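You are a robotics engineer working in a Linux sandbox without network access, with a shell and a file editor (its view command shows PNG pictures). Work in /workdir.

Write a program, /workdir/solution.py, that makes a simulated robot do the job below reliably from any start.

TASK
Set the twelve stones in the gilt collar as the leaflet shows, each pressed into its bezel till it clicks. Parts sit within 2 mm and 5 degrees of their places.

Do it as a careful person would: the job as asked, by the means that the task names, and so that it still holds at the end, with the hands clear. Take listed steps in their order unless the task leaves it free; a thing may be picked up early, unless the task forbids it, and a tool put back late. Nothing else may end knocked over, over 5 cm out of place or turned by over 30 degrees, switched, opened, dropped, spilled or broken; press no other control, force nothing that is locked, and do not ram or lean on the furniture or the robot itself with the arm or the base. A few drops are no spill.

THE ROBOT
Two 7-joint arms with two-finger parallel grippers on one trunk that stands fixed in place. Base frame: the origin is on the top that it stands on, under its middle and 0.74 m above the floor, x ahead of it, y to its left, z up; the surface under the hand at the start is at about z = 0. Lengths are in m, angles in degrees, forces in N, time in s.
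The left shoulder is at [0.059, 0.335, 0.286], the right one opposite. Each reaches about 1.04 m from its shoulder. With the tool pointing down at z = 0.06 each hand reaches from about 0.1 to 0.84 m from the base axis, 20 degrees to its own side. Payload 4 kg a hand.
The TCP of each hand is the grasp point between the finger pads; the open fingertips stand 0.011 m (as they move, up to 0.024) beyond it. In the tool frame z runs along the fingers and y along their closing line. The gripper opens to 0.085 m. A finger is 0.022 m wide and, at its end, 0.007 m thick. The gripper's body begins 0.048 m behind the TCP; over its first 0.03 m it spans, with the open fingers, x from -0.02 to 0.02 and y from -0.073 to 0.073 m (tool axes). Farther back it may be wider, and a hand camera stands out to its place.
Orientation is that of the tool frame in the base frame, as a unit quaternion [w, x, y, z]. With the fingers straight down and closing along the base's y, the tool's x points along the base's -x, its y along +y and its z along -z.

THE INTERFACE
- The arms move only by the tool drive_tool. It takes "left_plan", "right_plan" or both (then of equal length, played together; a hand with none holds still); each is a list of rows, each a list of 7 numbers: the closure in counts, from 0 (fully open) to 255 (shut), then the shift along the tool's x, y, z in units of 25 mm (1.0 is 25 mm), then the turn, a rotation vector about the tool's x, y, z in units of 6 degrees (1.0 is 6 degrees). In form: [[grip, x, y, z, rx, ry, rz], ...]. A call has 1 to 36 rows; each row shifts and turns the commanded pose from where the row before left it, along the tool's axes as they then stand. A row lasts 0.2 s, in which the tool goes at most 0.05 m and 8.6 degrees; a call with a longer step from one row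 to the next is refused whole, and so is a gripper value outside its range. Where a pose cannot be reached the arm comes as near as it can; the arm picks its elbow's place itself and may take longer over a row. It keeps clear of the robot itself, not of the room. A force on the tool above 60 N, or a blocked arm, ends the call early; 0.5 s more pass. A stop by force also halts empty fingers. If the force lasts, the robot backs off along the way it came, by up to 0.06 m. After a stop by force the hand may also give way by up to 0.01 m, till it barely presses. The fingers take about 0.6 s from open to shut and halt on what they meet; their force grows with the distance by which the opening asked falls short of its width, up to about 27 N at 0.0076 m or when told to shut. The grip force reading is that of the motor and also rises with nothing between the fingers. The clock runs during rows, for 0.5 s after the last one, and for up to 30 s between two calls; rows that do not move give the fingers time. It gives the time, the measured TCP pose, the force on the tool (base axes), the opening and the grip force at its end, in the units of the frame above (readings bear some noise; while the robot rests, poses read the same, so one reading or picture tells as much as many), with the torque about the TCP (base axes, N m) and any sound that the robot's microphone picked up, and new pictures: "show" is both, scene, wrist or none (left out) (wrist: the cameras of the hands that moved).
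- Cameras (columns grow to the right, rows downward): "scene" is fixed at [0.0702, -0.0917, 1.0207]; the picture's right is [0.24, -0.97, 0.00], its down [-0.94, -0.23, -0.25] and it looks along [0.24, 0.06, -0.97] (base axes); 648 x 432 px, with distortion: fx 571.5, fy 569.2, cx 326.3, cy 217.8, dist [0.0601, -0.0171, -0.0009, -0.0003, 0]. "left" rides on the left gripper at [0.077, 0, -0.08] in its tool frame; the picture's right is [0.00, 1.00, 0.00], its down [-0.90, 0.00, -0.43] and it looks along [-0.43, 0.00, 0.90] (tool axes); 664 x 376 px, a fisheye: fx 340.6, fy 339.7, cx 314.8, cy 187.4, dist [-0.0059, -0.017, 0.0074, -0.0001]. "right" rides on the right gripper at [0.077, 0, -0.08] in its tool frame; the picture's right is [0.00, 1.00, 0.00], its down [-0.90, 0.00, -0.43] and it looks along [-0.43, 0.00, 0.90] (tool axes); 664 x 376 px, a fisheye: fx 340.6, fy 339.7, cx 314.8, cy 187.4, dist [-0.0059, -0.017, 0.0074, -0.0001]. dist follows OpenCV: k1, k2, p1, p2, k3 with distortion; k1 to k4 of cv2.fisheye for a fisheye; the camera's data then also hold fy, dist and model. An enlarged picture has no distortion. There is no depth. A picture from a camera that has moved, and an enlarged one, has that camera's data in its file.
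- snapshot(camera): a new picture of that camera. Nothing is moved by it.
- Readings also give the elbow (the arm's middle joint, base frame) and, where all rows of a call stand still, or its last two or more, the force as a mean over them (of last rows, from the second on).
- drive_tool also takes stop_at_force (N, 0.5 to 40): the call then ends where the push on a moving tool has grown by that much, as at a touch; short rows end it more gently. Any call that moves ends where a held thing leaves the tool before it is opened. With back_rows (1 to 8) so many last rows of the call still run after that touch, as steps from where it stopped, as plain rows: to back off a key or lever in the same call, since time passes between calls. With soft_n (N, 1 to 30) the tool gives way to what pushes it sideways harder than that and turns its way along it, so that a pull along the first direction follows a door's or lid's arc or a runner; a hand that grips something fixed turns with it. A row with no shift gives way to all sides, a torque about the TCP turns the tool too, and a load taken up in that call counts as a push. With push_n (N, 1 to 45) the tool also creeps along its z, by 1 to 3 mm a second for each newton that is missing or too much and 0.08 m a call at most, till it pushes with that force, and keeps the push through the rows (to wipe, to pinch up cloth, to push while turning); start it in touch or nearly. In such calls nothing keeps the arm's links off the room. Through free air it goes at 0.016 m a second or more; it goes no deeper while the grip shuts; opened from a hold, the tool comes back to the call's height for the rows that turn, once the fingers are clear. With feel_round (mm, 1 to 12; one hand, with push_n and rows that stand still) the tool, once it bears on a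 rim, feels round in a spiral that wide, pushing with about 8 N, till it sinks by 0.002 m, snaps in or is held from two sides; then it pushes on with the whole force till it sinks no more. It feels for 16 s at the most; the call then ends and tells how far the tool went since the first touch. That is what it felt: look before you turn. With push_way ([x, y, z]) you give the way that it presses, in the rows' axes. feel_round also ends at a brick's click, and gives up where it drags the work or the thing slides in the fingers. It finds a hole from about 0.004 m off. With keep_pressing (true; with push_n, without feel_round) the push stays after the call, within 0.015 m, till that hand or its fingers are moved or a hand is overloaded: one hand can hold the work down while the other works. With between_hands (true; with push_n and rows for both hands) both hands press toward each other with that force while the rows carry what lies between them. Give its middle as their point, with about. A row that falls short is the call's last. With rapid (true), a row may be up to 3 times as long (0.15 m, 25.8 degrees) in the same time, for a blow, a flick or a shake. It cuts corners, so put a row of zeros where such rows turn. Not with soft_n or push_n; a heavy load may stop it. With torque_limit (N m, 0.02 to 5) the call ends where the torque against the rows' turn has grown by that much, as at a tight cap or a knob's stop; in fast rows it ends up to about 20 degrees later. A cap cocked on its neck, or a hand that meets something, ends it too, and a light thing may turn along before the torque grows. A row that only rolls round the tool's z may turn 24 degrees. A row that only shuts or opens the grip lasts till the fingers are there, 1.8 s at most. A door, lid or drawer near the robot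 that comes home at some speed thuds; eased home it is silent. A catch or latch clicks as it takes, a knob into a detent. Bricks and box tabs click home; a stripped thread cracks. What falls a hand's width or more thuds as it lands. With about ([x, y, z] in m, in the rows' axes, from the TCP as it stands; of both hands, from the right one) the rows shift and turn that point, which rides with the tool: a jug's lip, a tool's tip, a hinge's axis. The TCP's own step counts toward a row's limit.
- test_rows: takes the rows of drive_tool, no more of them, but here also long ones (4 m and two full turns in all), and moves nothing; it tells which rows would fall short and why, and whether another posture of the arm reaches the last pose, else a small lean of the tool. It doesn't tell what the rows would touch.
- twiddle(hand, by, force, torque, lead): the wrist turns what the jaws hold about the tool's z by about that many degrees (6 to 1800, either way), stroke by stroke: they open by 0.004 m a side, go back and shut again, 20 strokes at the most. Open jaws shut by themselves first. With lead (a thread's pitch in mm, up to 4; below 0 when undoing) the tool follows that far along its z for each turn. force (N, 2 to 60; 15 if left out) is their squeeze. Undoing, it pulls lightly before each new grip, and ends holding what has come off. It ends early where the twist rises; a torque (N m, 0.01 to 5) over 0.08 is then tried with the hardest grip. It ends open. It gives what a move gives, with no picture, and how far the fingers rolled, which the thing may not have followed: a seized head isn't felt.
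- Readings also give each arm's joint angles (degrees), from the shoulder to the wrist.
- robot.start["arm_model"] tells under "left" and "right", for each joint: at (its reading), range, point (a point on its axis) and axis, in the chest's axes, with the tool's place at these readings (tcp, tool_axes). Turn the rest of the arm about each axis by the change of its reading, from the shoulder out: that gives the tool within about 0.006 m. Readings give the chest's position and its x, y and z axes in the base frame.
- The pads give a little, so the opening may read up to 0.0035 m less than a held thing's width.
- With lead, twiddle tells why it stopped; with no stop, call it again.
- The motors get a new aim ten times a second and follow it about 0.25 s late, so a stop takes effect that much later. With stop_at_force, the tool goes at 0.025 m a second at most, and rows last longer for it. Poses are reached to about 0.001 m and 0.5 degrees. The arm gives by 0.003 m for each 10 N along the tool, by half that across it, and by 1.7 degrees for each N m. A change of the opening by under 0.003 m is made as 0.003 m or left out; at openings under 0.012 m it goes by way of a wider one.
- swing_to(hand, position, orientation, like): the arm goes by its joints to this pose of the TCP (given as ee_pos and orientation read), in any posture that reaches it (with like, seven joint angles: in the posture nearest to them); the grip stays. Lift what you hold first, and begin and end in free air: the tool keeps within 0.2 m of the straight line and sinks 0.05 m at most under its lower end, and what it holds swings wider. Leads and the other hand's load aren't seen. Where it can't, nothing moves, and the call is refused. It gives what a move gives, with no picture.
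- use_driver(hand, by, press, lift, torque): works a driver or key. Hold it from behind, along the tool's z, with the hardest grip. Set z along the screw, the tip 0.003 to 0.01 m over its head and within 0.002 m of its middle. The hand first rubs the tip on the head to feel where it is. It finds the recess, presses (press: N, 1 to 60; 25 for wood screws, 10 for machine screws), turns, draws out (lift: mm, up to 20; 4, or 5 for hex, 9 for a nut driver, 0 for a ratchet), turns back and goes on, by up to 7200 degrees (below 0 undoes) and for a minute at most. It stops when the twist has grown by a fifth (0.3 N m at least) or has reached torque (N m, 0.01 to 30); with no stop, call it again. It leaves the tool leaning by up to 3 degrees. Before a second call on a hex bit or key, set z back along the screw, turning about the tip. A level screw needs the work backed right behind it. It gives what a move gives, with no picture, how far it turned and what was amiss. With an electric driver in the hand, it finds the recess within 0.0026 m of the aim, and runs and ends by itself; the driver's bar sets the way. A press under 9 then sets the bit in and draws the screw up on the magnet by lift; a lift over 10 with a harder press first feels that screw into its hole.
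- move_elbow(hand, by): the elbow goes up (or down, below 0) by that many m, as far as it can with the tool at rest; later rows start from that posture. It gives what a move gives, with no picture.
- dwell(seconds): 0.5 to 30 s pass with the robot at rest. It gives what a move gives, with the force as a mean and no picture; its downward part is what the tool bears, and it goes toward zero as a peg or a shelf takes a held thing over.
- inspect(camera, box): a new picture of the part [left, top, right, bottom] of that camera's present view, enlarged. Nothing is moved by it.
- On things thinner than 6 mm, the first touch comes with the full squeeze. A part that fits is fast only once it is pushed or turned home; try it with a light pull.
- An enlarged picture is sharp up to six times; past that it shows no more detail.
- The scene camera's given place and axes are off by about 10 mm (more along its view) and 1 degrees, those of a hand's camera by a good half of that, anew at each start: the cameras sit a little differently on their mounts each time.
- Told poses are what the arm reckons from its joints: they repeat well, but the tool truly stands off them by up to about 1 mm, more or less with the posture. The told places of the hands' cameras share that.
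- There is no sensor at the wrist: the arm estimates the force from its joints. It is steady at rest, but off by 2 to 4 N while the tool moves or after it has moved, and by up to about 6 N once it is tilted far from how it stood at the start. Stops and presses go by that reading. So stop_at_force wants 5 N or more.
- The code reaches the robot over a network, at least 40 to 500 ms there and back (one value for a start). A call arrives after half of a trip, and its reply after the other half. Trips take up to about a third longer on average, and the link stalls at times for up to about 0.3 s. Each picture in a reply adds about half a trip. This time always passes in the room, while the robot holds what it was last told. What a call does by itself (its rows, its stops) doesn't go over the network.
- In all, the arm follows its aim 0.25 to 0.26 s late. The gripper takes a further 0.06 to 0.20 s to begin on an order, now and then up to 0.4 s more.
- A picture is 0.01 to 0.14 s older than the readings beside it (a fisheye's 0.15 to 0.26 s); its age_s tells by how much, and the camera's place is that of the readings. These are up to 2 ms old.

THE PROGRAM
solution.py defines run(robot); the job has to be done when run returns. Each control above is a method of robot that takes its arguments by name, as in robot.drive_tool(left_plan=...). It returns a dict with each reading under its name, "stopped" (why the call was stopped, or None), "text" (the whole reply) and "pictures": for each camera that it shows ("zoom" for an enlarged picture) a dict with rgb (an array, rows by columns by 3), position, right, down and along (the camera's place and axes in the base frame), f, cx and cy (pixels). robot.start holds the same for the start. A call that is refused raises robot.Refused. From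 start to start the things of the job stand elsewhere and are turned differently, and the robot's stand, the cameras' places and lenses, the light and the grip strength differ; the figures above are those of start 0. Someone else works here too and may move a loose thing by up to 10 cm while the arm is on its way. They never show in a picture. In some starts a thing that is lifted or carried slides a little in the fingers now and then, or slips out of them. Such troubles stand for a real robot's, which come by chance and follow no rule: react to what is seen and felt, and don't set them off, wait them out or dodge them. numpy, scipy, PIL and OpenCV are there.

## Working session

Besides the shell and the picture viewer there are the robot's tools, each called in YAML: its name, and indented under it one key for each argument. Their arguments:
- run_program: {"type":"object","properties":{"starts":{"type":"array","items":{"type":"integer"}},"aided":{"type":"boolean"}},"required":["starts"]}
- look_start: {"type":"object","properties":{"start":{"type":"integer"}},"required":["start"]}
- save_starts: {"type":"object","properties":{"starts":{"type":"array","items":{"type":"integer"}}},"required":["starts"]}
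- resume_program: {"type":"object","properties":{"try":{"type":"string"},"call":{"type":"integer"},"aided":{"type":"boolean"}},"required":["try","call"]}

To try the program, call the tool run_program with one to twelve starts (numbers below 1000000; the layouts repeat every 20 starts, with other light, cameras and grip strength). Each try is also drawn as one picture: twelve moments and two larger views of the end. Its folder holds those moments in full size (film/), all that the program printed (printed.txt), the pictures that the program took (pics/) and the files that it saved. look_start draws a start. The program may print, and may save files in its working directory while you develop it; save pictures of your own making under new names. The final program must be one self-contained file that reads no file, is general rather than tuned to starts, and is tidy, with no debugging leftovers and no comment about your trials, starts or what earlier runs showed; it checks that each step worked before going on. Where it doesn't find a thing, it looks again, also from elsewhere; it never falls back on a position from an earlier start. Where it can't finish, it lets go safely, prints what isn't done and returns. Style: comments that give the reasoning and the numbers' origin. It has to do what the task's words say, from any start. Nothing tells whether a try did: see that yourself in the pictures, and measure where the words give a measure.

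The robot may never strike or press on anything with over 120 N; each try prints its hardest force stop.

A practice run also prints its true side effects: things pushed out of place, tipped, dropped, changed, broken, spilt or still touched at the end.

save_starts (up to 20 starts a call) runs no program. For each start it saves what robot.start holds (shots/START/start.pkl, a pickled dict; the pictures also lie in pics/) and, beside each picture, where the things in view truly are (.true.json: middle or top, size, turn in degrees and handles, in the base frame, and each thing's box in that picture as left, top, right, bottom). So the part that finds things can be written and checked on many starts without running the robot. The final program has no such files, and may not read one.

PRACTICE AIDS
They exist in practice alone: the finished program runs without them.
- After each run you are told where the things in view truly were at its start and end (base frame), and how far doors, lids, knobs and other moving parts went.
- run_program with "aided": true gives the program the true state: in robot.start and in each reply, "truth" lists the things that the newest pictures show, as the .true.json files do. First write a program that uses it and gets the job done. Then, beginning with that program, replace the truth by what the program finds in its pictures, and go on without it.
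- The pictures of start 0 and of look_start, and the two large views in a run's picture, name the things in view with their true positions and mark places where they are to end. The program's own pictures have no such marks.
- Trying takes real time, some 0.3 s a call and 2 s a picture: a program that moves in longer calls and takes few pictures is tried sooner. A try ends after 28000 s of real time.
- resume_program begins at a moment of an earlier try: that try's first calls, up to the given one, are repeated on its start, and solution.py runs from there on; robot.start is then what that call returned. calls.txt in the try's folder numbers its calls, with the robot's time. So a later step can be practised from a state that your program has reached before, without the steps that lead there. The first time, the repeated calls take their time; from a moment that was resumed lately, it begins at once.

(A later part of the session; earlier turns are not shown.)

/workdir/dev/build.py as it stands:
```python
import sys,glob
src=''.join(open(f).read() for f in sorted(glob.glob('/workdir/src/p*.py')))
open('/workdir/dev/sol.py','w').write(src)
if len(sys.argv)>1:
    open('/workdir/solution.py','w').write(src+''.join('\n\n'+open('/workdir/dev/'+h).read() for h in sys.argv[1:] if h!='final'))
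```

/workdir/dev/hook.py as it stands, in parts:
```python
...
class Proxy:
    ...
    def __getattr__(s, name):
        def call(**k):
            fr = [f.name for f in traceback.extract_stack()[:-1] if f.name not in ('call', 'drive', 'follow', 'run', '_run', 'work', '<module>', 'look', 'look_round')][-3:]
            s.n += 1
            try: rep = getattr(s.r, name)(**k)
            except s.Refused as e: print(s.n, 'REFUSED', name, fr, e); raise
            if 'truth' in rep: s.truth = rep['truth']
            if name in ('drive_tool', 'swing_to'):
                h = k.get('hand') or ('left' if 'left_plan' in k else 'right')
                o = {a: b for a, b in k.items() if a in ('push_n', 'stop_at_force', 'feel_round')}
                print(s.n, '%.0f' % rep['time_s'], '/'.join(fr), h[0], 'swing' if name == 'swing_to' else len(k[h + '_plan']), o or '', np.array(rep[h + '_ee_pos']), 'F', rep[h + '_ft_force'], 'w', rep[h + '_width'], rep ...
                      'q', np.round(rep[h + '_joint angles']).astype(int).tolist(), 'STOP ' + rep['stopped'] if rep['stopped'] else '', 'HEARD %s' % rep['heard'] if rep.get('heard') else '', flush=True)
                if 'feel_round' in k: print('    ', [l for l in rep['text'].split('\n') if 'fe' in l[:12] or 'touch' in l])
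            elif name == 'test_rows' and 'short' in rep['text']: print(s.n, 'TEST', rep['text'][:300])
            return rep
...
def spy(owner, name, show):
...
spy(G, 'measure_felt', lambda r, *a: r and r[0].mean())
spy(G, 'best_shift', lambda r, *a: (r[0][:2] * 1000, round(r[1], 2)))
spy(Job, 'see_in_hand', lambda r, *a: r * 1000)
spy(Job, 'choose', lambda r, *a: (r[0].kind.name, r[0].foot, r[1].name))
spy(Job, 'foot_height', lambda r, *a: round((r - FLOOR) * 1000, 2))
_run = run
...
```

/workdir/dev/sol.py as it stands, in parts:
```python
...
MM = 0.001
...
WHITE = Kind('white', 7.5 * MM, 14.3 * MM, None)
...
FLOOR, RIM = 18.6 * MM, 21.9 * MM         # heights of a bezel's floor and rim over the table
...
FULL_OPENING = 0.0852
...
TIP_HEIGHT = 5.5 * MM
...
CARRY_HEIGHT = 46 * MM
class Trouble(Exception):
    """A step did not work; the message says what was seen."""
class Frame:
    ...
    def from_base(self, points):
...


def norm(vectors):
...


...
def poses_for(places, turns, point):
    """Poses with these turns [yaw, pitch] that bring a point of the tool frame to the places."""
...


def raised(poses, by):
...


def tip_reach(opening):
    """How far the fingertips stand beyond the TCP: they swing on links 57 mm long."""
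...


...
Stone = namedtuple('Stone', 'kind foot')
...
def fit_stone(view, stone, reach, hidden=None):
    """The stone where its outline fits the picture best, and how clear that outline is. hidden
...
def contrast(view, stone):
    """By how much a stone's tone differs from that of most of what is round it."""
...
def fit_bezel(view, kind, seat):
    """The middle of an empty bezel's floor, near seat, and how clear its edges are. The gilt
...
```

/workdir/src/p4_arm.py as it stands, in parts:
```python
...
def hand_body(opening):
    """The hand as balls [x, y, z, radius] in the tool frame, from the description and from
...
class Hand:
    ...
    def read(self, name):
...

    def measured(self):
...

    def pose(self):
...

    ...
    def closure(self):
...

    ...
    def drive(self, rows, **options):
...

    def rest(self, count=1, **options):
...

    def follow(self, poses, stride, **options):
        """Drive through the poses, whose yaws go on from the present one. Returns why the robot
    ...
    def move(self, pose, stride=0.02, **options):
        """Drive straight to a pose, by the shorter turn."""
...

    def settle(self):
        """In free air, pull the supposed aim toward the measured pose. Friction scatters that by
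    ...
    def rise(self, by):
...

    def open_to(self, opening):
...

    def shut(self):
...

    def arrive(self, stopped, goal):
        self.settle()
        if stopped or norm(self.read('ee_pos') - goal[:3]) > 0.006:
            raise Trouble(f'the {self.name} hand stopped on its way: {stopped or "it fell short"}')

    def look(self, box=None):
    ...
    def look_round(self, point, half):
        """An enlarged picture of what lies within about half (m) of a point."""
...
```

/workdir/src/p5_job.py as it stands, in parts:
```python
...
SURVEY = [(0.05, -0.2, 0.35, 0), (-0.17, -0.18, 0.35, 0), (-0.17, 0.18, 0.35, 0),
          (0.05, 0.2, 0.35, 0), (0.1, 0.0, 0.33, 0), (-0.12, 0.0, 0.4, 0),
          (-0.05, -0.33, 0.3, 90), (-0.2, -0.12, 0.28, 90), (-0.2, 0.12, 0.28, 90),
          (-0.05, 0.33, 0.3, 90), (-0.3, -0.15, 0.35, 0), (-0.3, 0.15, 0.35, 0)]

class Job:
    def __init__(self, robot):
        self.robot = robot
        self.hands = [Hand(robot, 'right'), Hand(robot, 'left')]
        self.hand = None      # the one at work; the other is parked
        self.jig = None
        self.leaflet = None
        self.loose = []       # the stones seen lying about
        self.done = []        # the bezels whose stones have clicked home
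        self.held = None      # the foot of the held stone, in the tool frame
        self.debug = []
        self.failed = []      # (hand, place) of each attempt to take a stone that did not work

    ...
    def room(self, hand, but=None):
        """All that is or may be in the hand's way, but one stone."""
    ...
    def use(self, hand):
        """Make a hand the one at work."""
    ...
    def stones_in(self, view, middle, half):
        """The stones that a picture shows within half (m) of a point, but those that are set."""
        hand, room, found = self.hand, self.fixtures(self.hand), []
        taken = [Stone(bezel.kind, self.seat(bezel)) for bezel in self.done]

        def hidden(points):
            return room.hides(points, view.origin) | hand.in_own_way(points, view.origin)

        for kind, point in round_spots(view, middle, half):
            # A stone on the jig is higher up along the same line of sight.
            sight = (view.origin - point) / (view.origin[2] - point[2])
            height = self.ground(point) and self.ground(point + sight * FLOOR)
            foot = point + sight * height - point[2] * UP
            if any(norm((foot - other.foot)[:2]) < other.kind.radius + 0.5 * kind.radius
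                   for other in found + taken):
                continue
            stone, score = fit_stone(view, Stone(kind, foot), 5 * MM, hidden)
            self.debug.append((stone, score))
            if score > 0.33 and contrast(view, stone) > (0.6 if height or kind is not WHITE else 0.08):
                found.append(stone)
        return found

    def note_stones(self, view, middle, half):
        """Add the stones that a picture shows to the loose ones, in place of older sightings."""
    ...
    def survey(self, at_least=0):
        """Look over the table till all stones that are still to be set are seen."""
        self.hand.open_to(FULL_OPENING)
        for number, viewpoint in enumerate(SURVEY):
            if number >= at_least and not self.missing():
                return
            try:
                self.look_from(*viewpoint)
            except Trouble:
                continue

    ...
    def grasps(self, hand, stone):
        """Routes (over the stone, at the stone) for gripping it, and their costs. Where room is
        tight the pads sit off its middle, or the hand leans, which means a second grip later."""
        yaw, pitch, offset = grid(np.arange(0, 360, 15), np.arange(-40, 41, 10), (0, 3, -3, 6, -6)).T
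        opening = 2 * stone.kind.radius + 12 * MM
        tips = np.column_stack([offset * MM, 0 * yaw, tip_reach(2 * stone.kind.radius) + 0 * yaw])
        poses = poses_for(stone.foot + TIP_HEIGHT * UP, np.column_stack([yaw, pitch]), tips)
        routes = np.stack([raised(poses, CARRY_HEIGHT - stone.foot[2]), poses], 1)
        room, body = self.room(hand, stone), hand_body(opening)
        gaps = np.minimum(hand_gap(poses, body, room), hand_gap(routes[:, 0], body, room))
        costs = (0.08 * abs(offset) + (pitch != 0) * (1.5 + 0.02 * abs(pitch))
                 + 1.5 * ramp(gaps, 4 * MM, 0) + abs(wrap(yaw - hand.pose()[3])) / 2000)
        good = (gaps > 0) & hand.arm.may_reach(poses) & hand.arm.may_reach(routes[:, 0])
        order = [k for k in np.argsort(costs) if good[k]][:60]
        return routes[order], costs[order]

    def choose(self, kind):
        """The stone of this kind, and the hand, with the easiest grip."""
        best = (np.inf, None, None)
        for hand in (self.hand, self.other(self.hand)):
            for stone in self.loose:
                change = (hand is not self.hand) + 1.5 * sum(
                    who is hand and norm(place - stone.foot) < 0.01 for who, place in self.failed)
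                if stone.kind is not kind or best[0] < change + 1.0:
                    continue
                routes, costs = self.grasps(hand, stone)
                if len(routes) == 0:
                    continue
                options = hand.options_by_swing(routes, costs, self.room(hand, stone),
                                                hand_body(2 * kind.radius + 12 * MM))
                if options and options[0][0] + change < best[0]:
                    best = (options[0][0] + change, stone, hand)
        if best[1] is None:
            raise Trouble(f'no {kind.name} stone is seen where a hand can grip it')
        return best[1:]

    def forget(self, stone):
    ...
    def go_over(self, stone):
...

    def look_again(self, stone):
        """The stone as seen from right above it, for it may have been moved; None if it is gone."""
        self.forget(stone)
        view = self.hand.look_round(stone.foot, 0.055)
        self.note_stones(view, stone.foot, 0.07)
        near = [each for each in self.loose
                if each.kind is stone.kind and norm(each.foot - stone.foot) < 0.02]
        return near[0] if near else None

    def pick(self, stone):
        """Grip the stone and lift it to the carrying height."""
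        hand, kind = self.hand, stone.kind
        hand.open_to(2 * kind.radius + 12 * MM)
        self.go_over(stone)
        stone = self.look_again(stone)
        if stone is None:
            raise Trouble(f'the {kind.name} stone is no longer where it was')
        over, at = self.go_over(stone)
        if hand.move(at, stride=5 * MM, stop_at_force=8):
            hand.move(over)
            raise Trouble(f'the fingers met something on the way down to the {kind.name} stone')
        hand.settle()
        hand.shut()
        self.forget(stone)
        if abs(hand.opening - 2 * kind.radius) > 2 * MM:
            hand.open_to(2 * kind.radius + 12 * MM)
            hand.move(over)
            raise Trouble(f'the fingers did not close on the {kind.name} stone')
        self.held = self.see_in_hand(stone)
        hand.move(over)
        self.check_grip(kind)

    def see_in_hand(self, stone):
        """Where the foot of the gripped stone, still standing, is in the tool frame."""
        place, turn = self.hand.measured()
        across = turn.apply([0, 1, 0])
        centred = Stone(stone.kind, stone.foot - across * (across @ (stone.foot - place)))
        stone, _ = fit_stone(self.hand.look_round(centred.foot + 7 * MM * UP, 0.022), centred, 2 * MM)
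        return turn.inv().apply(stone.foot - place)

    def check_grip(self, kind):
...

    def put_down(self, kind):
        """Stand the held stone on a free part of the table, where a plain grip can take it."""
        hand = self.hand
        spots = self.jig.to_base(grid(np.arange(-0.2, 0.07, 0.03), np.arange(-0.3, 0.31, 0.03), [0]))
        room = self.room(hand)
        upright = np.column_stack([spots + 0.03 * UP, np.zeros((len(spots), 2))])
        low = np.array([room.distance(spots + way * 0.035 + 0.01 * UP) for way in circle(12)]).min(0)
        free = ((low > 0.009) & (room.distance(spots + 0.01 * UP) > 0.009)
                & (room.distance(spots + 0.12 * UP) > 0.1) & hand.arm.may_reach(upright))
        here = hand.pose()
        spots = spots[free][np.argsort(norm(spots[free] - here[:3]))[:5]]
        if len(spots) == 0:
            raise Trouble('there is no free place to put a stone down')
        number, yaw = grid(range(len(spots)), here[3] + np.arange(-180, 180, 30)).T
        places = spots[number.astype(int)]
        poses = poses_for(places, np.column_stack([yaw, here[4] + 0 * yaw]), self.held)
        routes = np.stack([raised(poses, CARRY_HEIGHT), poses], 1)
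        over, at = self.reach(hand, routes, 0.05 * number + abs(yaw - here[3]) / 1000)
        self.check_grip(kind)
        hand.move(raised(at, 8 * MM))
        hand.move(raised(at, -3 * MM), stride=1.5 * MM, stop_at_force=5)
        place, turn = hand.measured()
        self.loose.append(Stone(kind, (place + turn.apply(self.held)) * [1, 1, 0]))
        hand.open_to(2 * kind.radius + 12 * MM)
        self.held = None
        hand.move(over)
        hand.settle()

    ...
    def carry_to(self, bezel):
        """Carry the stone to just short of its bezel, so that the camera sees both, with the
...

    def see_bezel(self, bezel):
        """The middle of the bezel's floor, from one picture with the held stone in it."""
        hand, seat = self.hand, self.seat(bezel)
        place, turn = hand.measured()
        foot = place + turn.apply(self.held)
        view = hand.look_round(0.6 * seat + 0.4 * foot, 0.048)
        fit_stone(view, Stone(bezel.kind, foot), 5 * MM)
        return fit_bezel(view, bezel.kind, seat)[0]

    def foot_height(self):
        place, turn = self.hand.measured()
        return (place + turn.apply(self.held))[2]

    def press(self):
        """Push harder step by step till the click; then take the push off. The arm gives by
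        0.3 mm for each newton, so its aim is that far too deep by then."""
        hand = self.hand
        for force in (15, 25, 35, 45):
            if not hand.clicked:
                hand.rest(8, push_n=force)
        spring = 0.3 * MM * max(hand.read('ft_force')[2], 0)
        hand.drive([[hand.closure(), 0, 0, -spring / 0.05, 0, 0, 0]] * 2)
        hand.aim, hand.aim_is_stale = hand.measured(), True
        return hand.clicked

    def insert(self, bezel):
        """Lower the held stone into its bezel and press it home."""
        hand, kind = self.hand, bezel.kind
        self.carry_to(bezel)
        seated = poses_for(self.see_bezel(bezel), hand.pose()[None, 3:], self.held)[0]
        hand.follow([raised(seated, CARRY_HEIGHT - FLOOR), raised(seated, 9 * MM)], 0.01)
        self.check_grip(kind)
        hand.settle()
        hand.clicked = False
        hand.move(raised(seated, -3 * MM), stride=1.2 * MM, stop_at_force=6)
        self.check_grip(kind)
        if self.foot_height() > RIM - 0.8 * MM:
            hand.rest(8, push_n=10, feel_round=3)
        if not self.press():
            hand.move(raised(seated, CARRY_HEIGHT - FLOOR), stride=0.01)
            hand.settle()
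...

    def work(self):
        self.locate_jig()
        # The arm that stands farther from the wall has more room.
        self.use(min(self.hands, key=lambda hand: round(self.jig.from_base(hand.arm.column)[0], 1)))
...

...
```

View /workdir/tmp/a.png

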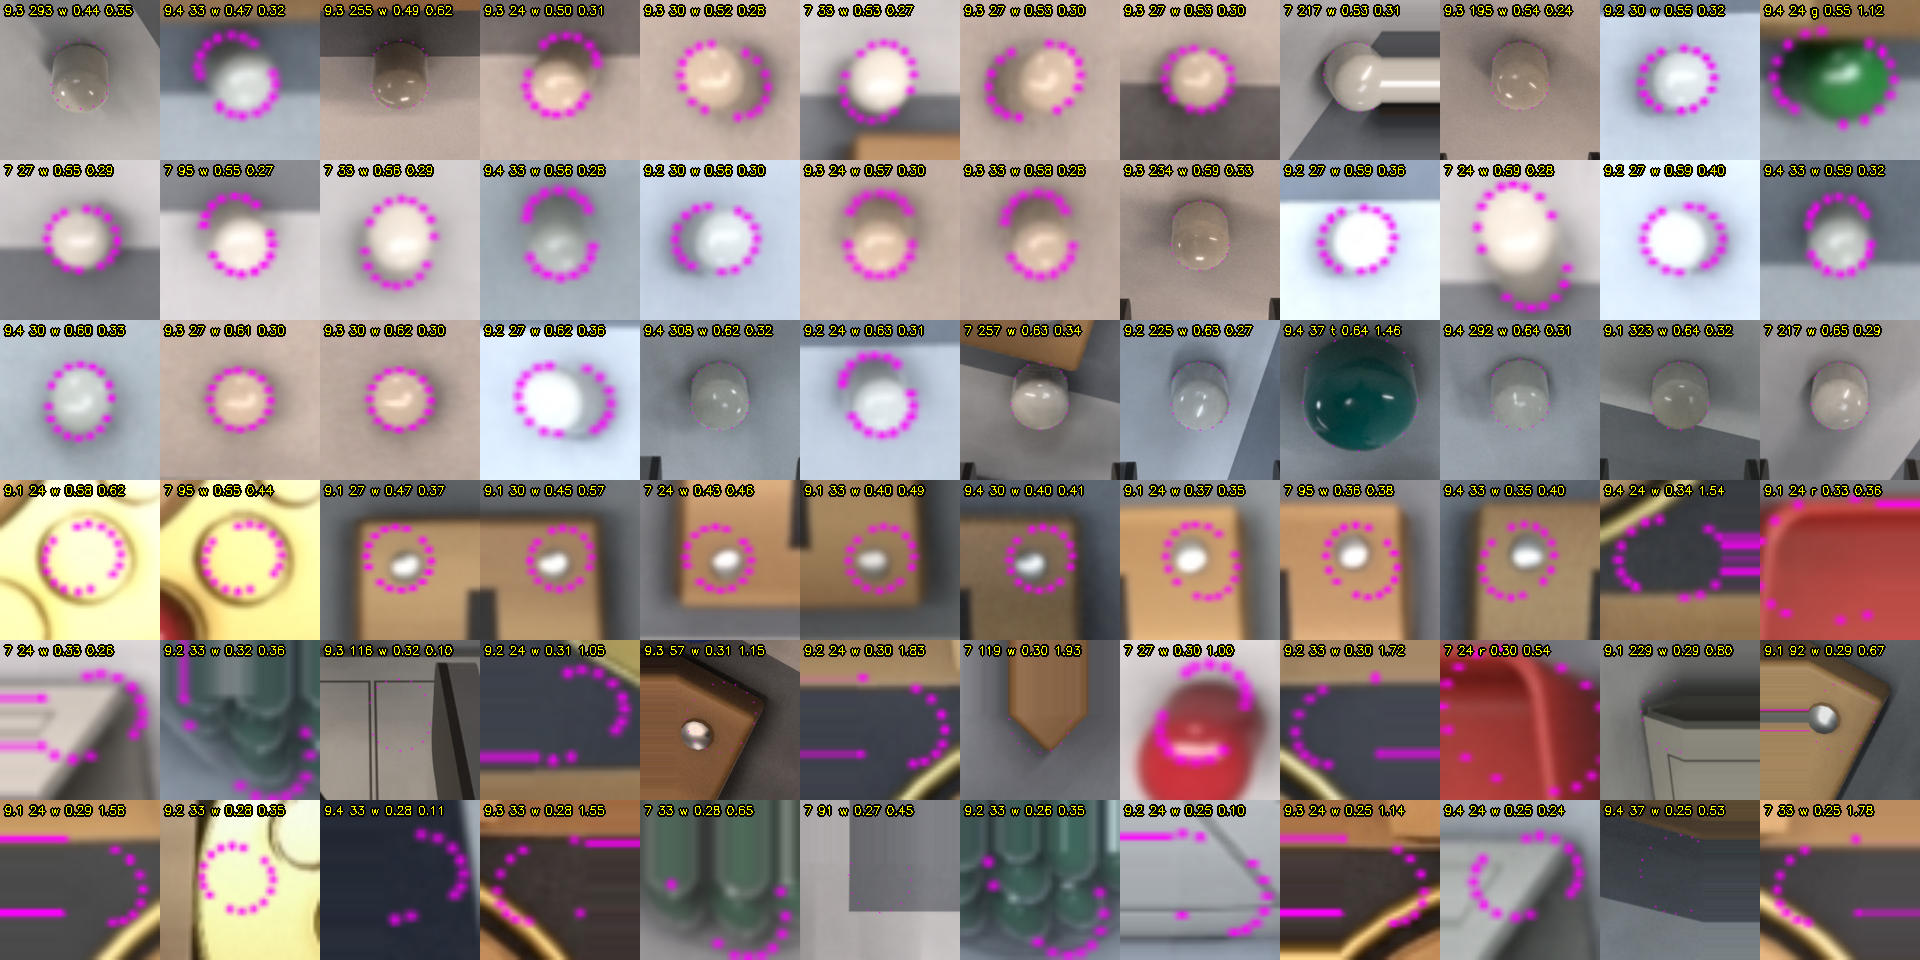

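```bash
cd /workdir && python3 - <<'E'
p='src/p5_job.py'; s=open(p).read()
s=s.replace("if score > 0.33 and contrast(view, stone) > (0.6 if height or kind is not WHITE else 0.08):",
"""# Empty bezels and screws are round too, but hardly differ from what is round them.
            needed = 0.15 if kind is WHITE and height == 0 else 0.85
            if score > 0.38 and contrast(view, stone) > needed:""").replace("            # Empty bezels","            # Empty bezels")
s=s.replace('''        self.hand.open_to(FULL_OPENING)
        for number, viewpoint in enumerate(SURVEY):
''','''        self.hand.open_to(FULL_OPENING)
        first = [(*self.jig.from_base(place)[:2], 0.26, 0) for place in self.lost]
        self.lost = []
        for number, viewpoint in enumerate(first + SURVEY):
''')
s=s.replace("        self.failed = []  ","        self.lost = []        # where stones were last, that have been moved or have slipped\n        self.failed = []  ")
a=s.index('    def look_again'); b=s.index('    def put_down')
s=s[:a]+'''    def look_again(self, stone):
        """The stone as seen from right above it, for it may have been moved."""
        self.forget(stone)
        view = self.hand.look_round(stone.foot, 0.055)
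        self.note_stones(view, stone.foot, 0.07)
        for each in self.loose:
            if each.kind is stone.kind and norm(each.foot - stone.foot) < 0.02:
                return each
        self.lost.append(stone.foot)
        raise Trouble(f'the {stone.kind.name} stone is no longer where it was')

    def pick(self, stone):
        """Grip the stone and lift it to the carrying height."""
        hand, kind = self.hand, stone.kind
        hand.open_to(opening_for(stone))
        self.go_over(stone)
        stone = self.look_again(stone)
        over, at = self.go_over(stone)
        if hand.move(at, stride=5 * MM, stop_at_force=8):
            raise Trouble(f'the fingers met something on the way down to the {kind.name} stone')
        hand.settle()
        hand.shut()
        self.forget(stone)
        place, turn = hand.measured()
        self.held = turn.inv().apply(stone.foot - place) * [1, 0, 1]   # the fingers centre it
        self.check_grip(kind)
        hand.move(over)
        self.check_grip(kind)

    def check_grip(self, kind):
        if abs(self.hand.read('width') - 2 * kind.radius) > 2 * MM:
            self.held = None
            self.lost.append(self.hand.read('ee_pos'))
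            raise Trouble(f'the {kind.name} stone is not between the fingers')

    def empty_hand(self, kind):
        """After a failed step: go up to the carrying height, and put down what is still held."""
        hand = self.hand
        if self.held is not None:
            self.check_grip(kind)
        elif hand.squeeze:
            hand.open_to(float(hand.read('width')) + 5 * MM)
        missing = CARRY_HEIGHT + tip_reach(0.02) - hand.pose()[2]
        if missing > 0:
            hand.rise(missing + TIP_HEIGHT)
        if self.held is not None:
            self.put_down(kind)

'''+s[b:]
s=s.replace("opening = 2 * stone.kind.radius + 12 * MM\n        tips","tips").replace("room, body = self.room(hand, stone), hand_body(opening)","room, body = self.room(hand, stone), hand_body(opening_for(stone))")
s=s.replace("hand_body(2 * kind.radius + 12 * MM))","hand_body(opening_for(stone)))")
s=s.replace('''class Job:
''','''def opening_for(stone):
    """The fingers leave 6 mm a side round a stone on the table; on the jig there is room for 3."""
    return 2 * stone.kind.radius + (6 * MM if stone.foot[2] > 0 else 12 * MM)


class Job:
''')
a=s.index('    def see_bezel'); b=s.index('    def work')
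s=s[:a]+'''    def see_bezel(self, bezel):
        """The middle of the bezel's floor, and where the stone now sits in the fingers. Both come
        from one picture, so that what is left of the camera's error cancels."""
        hand, seat, kind = self.hand, self.seat(bezel), bezel.kind
        place, turn = hand.measured()
        foot = place + turn.apply(self.held)
        view = hand.look_round(0.6 * seat + 0.4 * foot, 0.048)
        stone, score = fit_stone(view, Stone(kind, foot), 5 * MM)
        if score < 0.3:
            raise Trouble(f'the {kind.name} stone does not sit straight in the fingers')
        self.held = turn.inv().apply(stone.foot - place)
        seat, score = fit_bezel(view, kind, seat)
        if score < 0.2:
            raise Trouble(f'the {kind.name} bezel is not clearly seen')
        return seat

    def height_of(self, point):
        """How high a point of the tool frame is."""
        place, turn = self.hand.measured()
        return (place + turn.apply(point))[2]

    def press(self, foot, forces):
        """Push harder step by step till the click; then take the push off. The arm gives by
        0.3 mm for each newton, so its aim is that far too deep by then. A stone stops 1.7 mm short
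        of the floor till it clicks; if it is deeper without a click, it is the fingers that bear."""
        hand = self.hand
        for force in forces:
            if not hand.clicked and (force == forces[0] or self.height_of(foot) > FLOOR - 0.2 * MM):
                hand.rest(8, push_n=force)
        spring = 0.3 * MM * max(hand.read('ft_force')[2], 0)
        hand.drive([[hand.closure(), 0, 0, -spring / 0.05, 0, 0, 0]] * 2)
        hand.aim, hand.aim_is_stale = hand.measured(), True

    def press_on_dome(self, kind, seat):
        """Press a stone that was let go in its bezel with the tips of the shut fingers."""
        hand, foot = self.hand, np.array([0, 0, tip_reach(0) + kind.height])
        seated = poses_for(seat, hand.pose()[None, 3:], foot)[0]
        hand.move(raised(seated, 12 * MM), stride=5 * MM)
        hand.settle()
        hand.open_to(0.0)
        touched = hand.move(raised(seated, -3 * MM), stride=1.2 * MM, stop_at_force=6)
        if touched and self.height_of(foot) < RIM + 0.5 * MM:
            self.press(foot, (20, 32, 45))

    def insert(self, bezel):
        """Lower the held stone into its bezel and press it home."""
        hand, kind = self.hand, bezel.kind
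        self.carry_to(bezel)
        seat = self.see_bezel(bezel)
        seated = poses_for(seat, hand.pose()[None, 3:], self.held)[0]
        hand.follow([raised(seated, CARRY_HEIGHT - FLOOR), raised(seated, 9 * MM)], 0.01)
        self.check_grip(kind)
        hand.settle()
        hand.clicked = False
        hand.move(raised(seated, -3 * MM), stride=1.2 * MM, stop_at_force=6)
        self.check_grip(kind)
        if self.height_of(self.held) > RIM - 0.8 * MM and not hand.clicked:
            hand.rest(8, push_n=10, feel_round=3)
        self.press(self.held, (15, 25, 35))
        if not hand.clicked and self.height_of(self.held) > RIM - 0.8 * MM:
            raise Trouble(f'the {kind.name} stone does not go into its bezel')
        place, turn = hand.measured()
        seat[:2] = (place + turn.apply(self.held))[:2]
        hand.open_to(2 * kind.radius + 5 * MM)
        self.held = None
        if not hand.clicked:   # it has slid up between the fingers
            self.press_on_dome(kind, seat)
        hand.rise(0.04)
        if not hand.clicked:
            self.lost.append(seat)
            raise Trouble(f'the {kind.name} stone did not click')
        self.done.append(bezel)

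    def fill(self, bezel):
        """Set one stone, beginning anew from what is seen whenever a step fails."""
        kind = bezel.kind
        for _ in range(12):
            try:
                self.empty_hand(kind)
                if self.lost or not any(stone.kind is kind for stone in self.loose):
                    self.survey()
                stone, hand = self.choose(kind)
                self.failed.append((hand, stone.foot))
                self.use(hand)
                self.pick(stone)
                self.failed.pop()
                # A stone taken with a leaning hand, or off the jig, is first stood on the table.
                if abs(hand.pose()[4]) < 3 and stone.foot[2] == 0:
                    self.insert(bezel)
                    return
            except Trouble as trouble:
                print(f'Trying again: {trouble}.')
        raise Trouble(f'a {kind.name} stone could not be set')

'''+s[b:]
open(p,'w').write(s)

p='src/p4_arm.py'; s=open(p).read()
s=s.replace('''    def arrive(self, stopped, goal):
        self.settle()
        if stopped or norm(self.read('ee_pos') - goal[:3]) > 0.006:''','''    def arrive(self, stopped, goal):
        if not stopped and norm(self.read('ee_pos') - goal[:3]) > 2 * MM:
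            self.rest(3)   # after a long sweep the arm may still be catching up
        self.settle()
        if stopped or norm(self.read('ee_pos') - goal[:3]) > 0.008:''')
open(p,'w').write(s)
s=open('dev/hook.py').read()
s=s.replace("spy(Job, 'see_in_hand', lambda r, *a: r * 1000)\n","spy(Job, 'stones_in', lambda r, *a: [(t.kind.name, (t.foot * 1000).round().astype(int).tolist()) for t in r])\n").replace("spy(G, 'best_shift', lambda r, *a: (r[0][:2] * 1000, round(r[1], 2)))","spy(G, 'fit_bezel', lambda r, *a: ((r[0] - a[2])[:2] * 1000, round(r[1], 2), 'held', JOB[0].held * 1000))")
s=s.replace("spy(Job, 'foot_height', lambda","spy(Job, 'height_of', lambda")
s=s.replace("            if 'truth' in rep: s.truth = rep['truth']\n","""            if 'truth' in rep:
                s.truth = rep['truth']
                for t in s.truth or []:
                    if t.get('tilt', 0) > 4 and name in ('inspect', 'snapshot'): print('   TILTED', t)
""")
open('dev/hook.py','w').write(s)
E
sed -n '/def stones_in/,/return found/p' src/p5_job.py; python3 dev/build.py hook.py
```

```text
    def stones_in(self, view, middle, half):
        """The stones that a picture shows within half (m) of a point, but those that are set."""
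        hand, room, found = self.hand, self.fixtures(self.hand), []
        taken = [Stone(bezel.kind, self.seat(bezel)) for bezel in self.done]

        def hidden(points):
            return room.hides(points, view.origin) | hand.in_own_way(points, view.origin)

        for kind, point in round_spots(view, middle, half):
            # A stone on the jig is higher up along the same line of sight.
            sight = (view.origin - point) / (view.origin[2] - point[2])
            height = self.ground(point) and self.ground(point + sight * FLOOR)
            foot = point + sight * height - point[2] * UP
            if any(norm((foot - other.foot)[:2]) < other.kind.radius + 0.5 * kind.radius
                   for other in found + taken):
                continue
            stone, score = fit_stone(view, Stone(kind, foot), 5 * MM, hidden)
            self.debug.append((stone, score))
            # Empty bezels and screws are round too, but hardly differ from what is round them.
            needed = 0.15 if kind is WHITE and height == 0 else 0.85
            if score > 0.38 and contrast(view, stone) > needed:
                found.append(stone)
        return found
```

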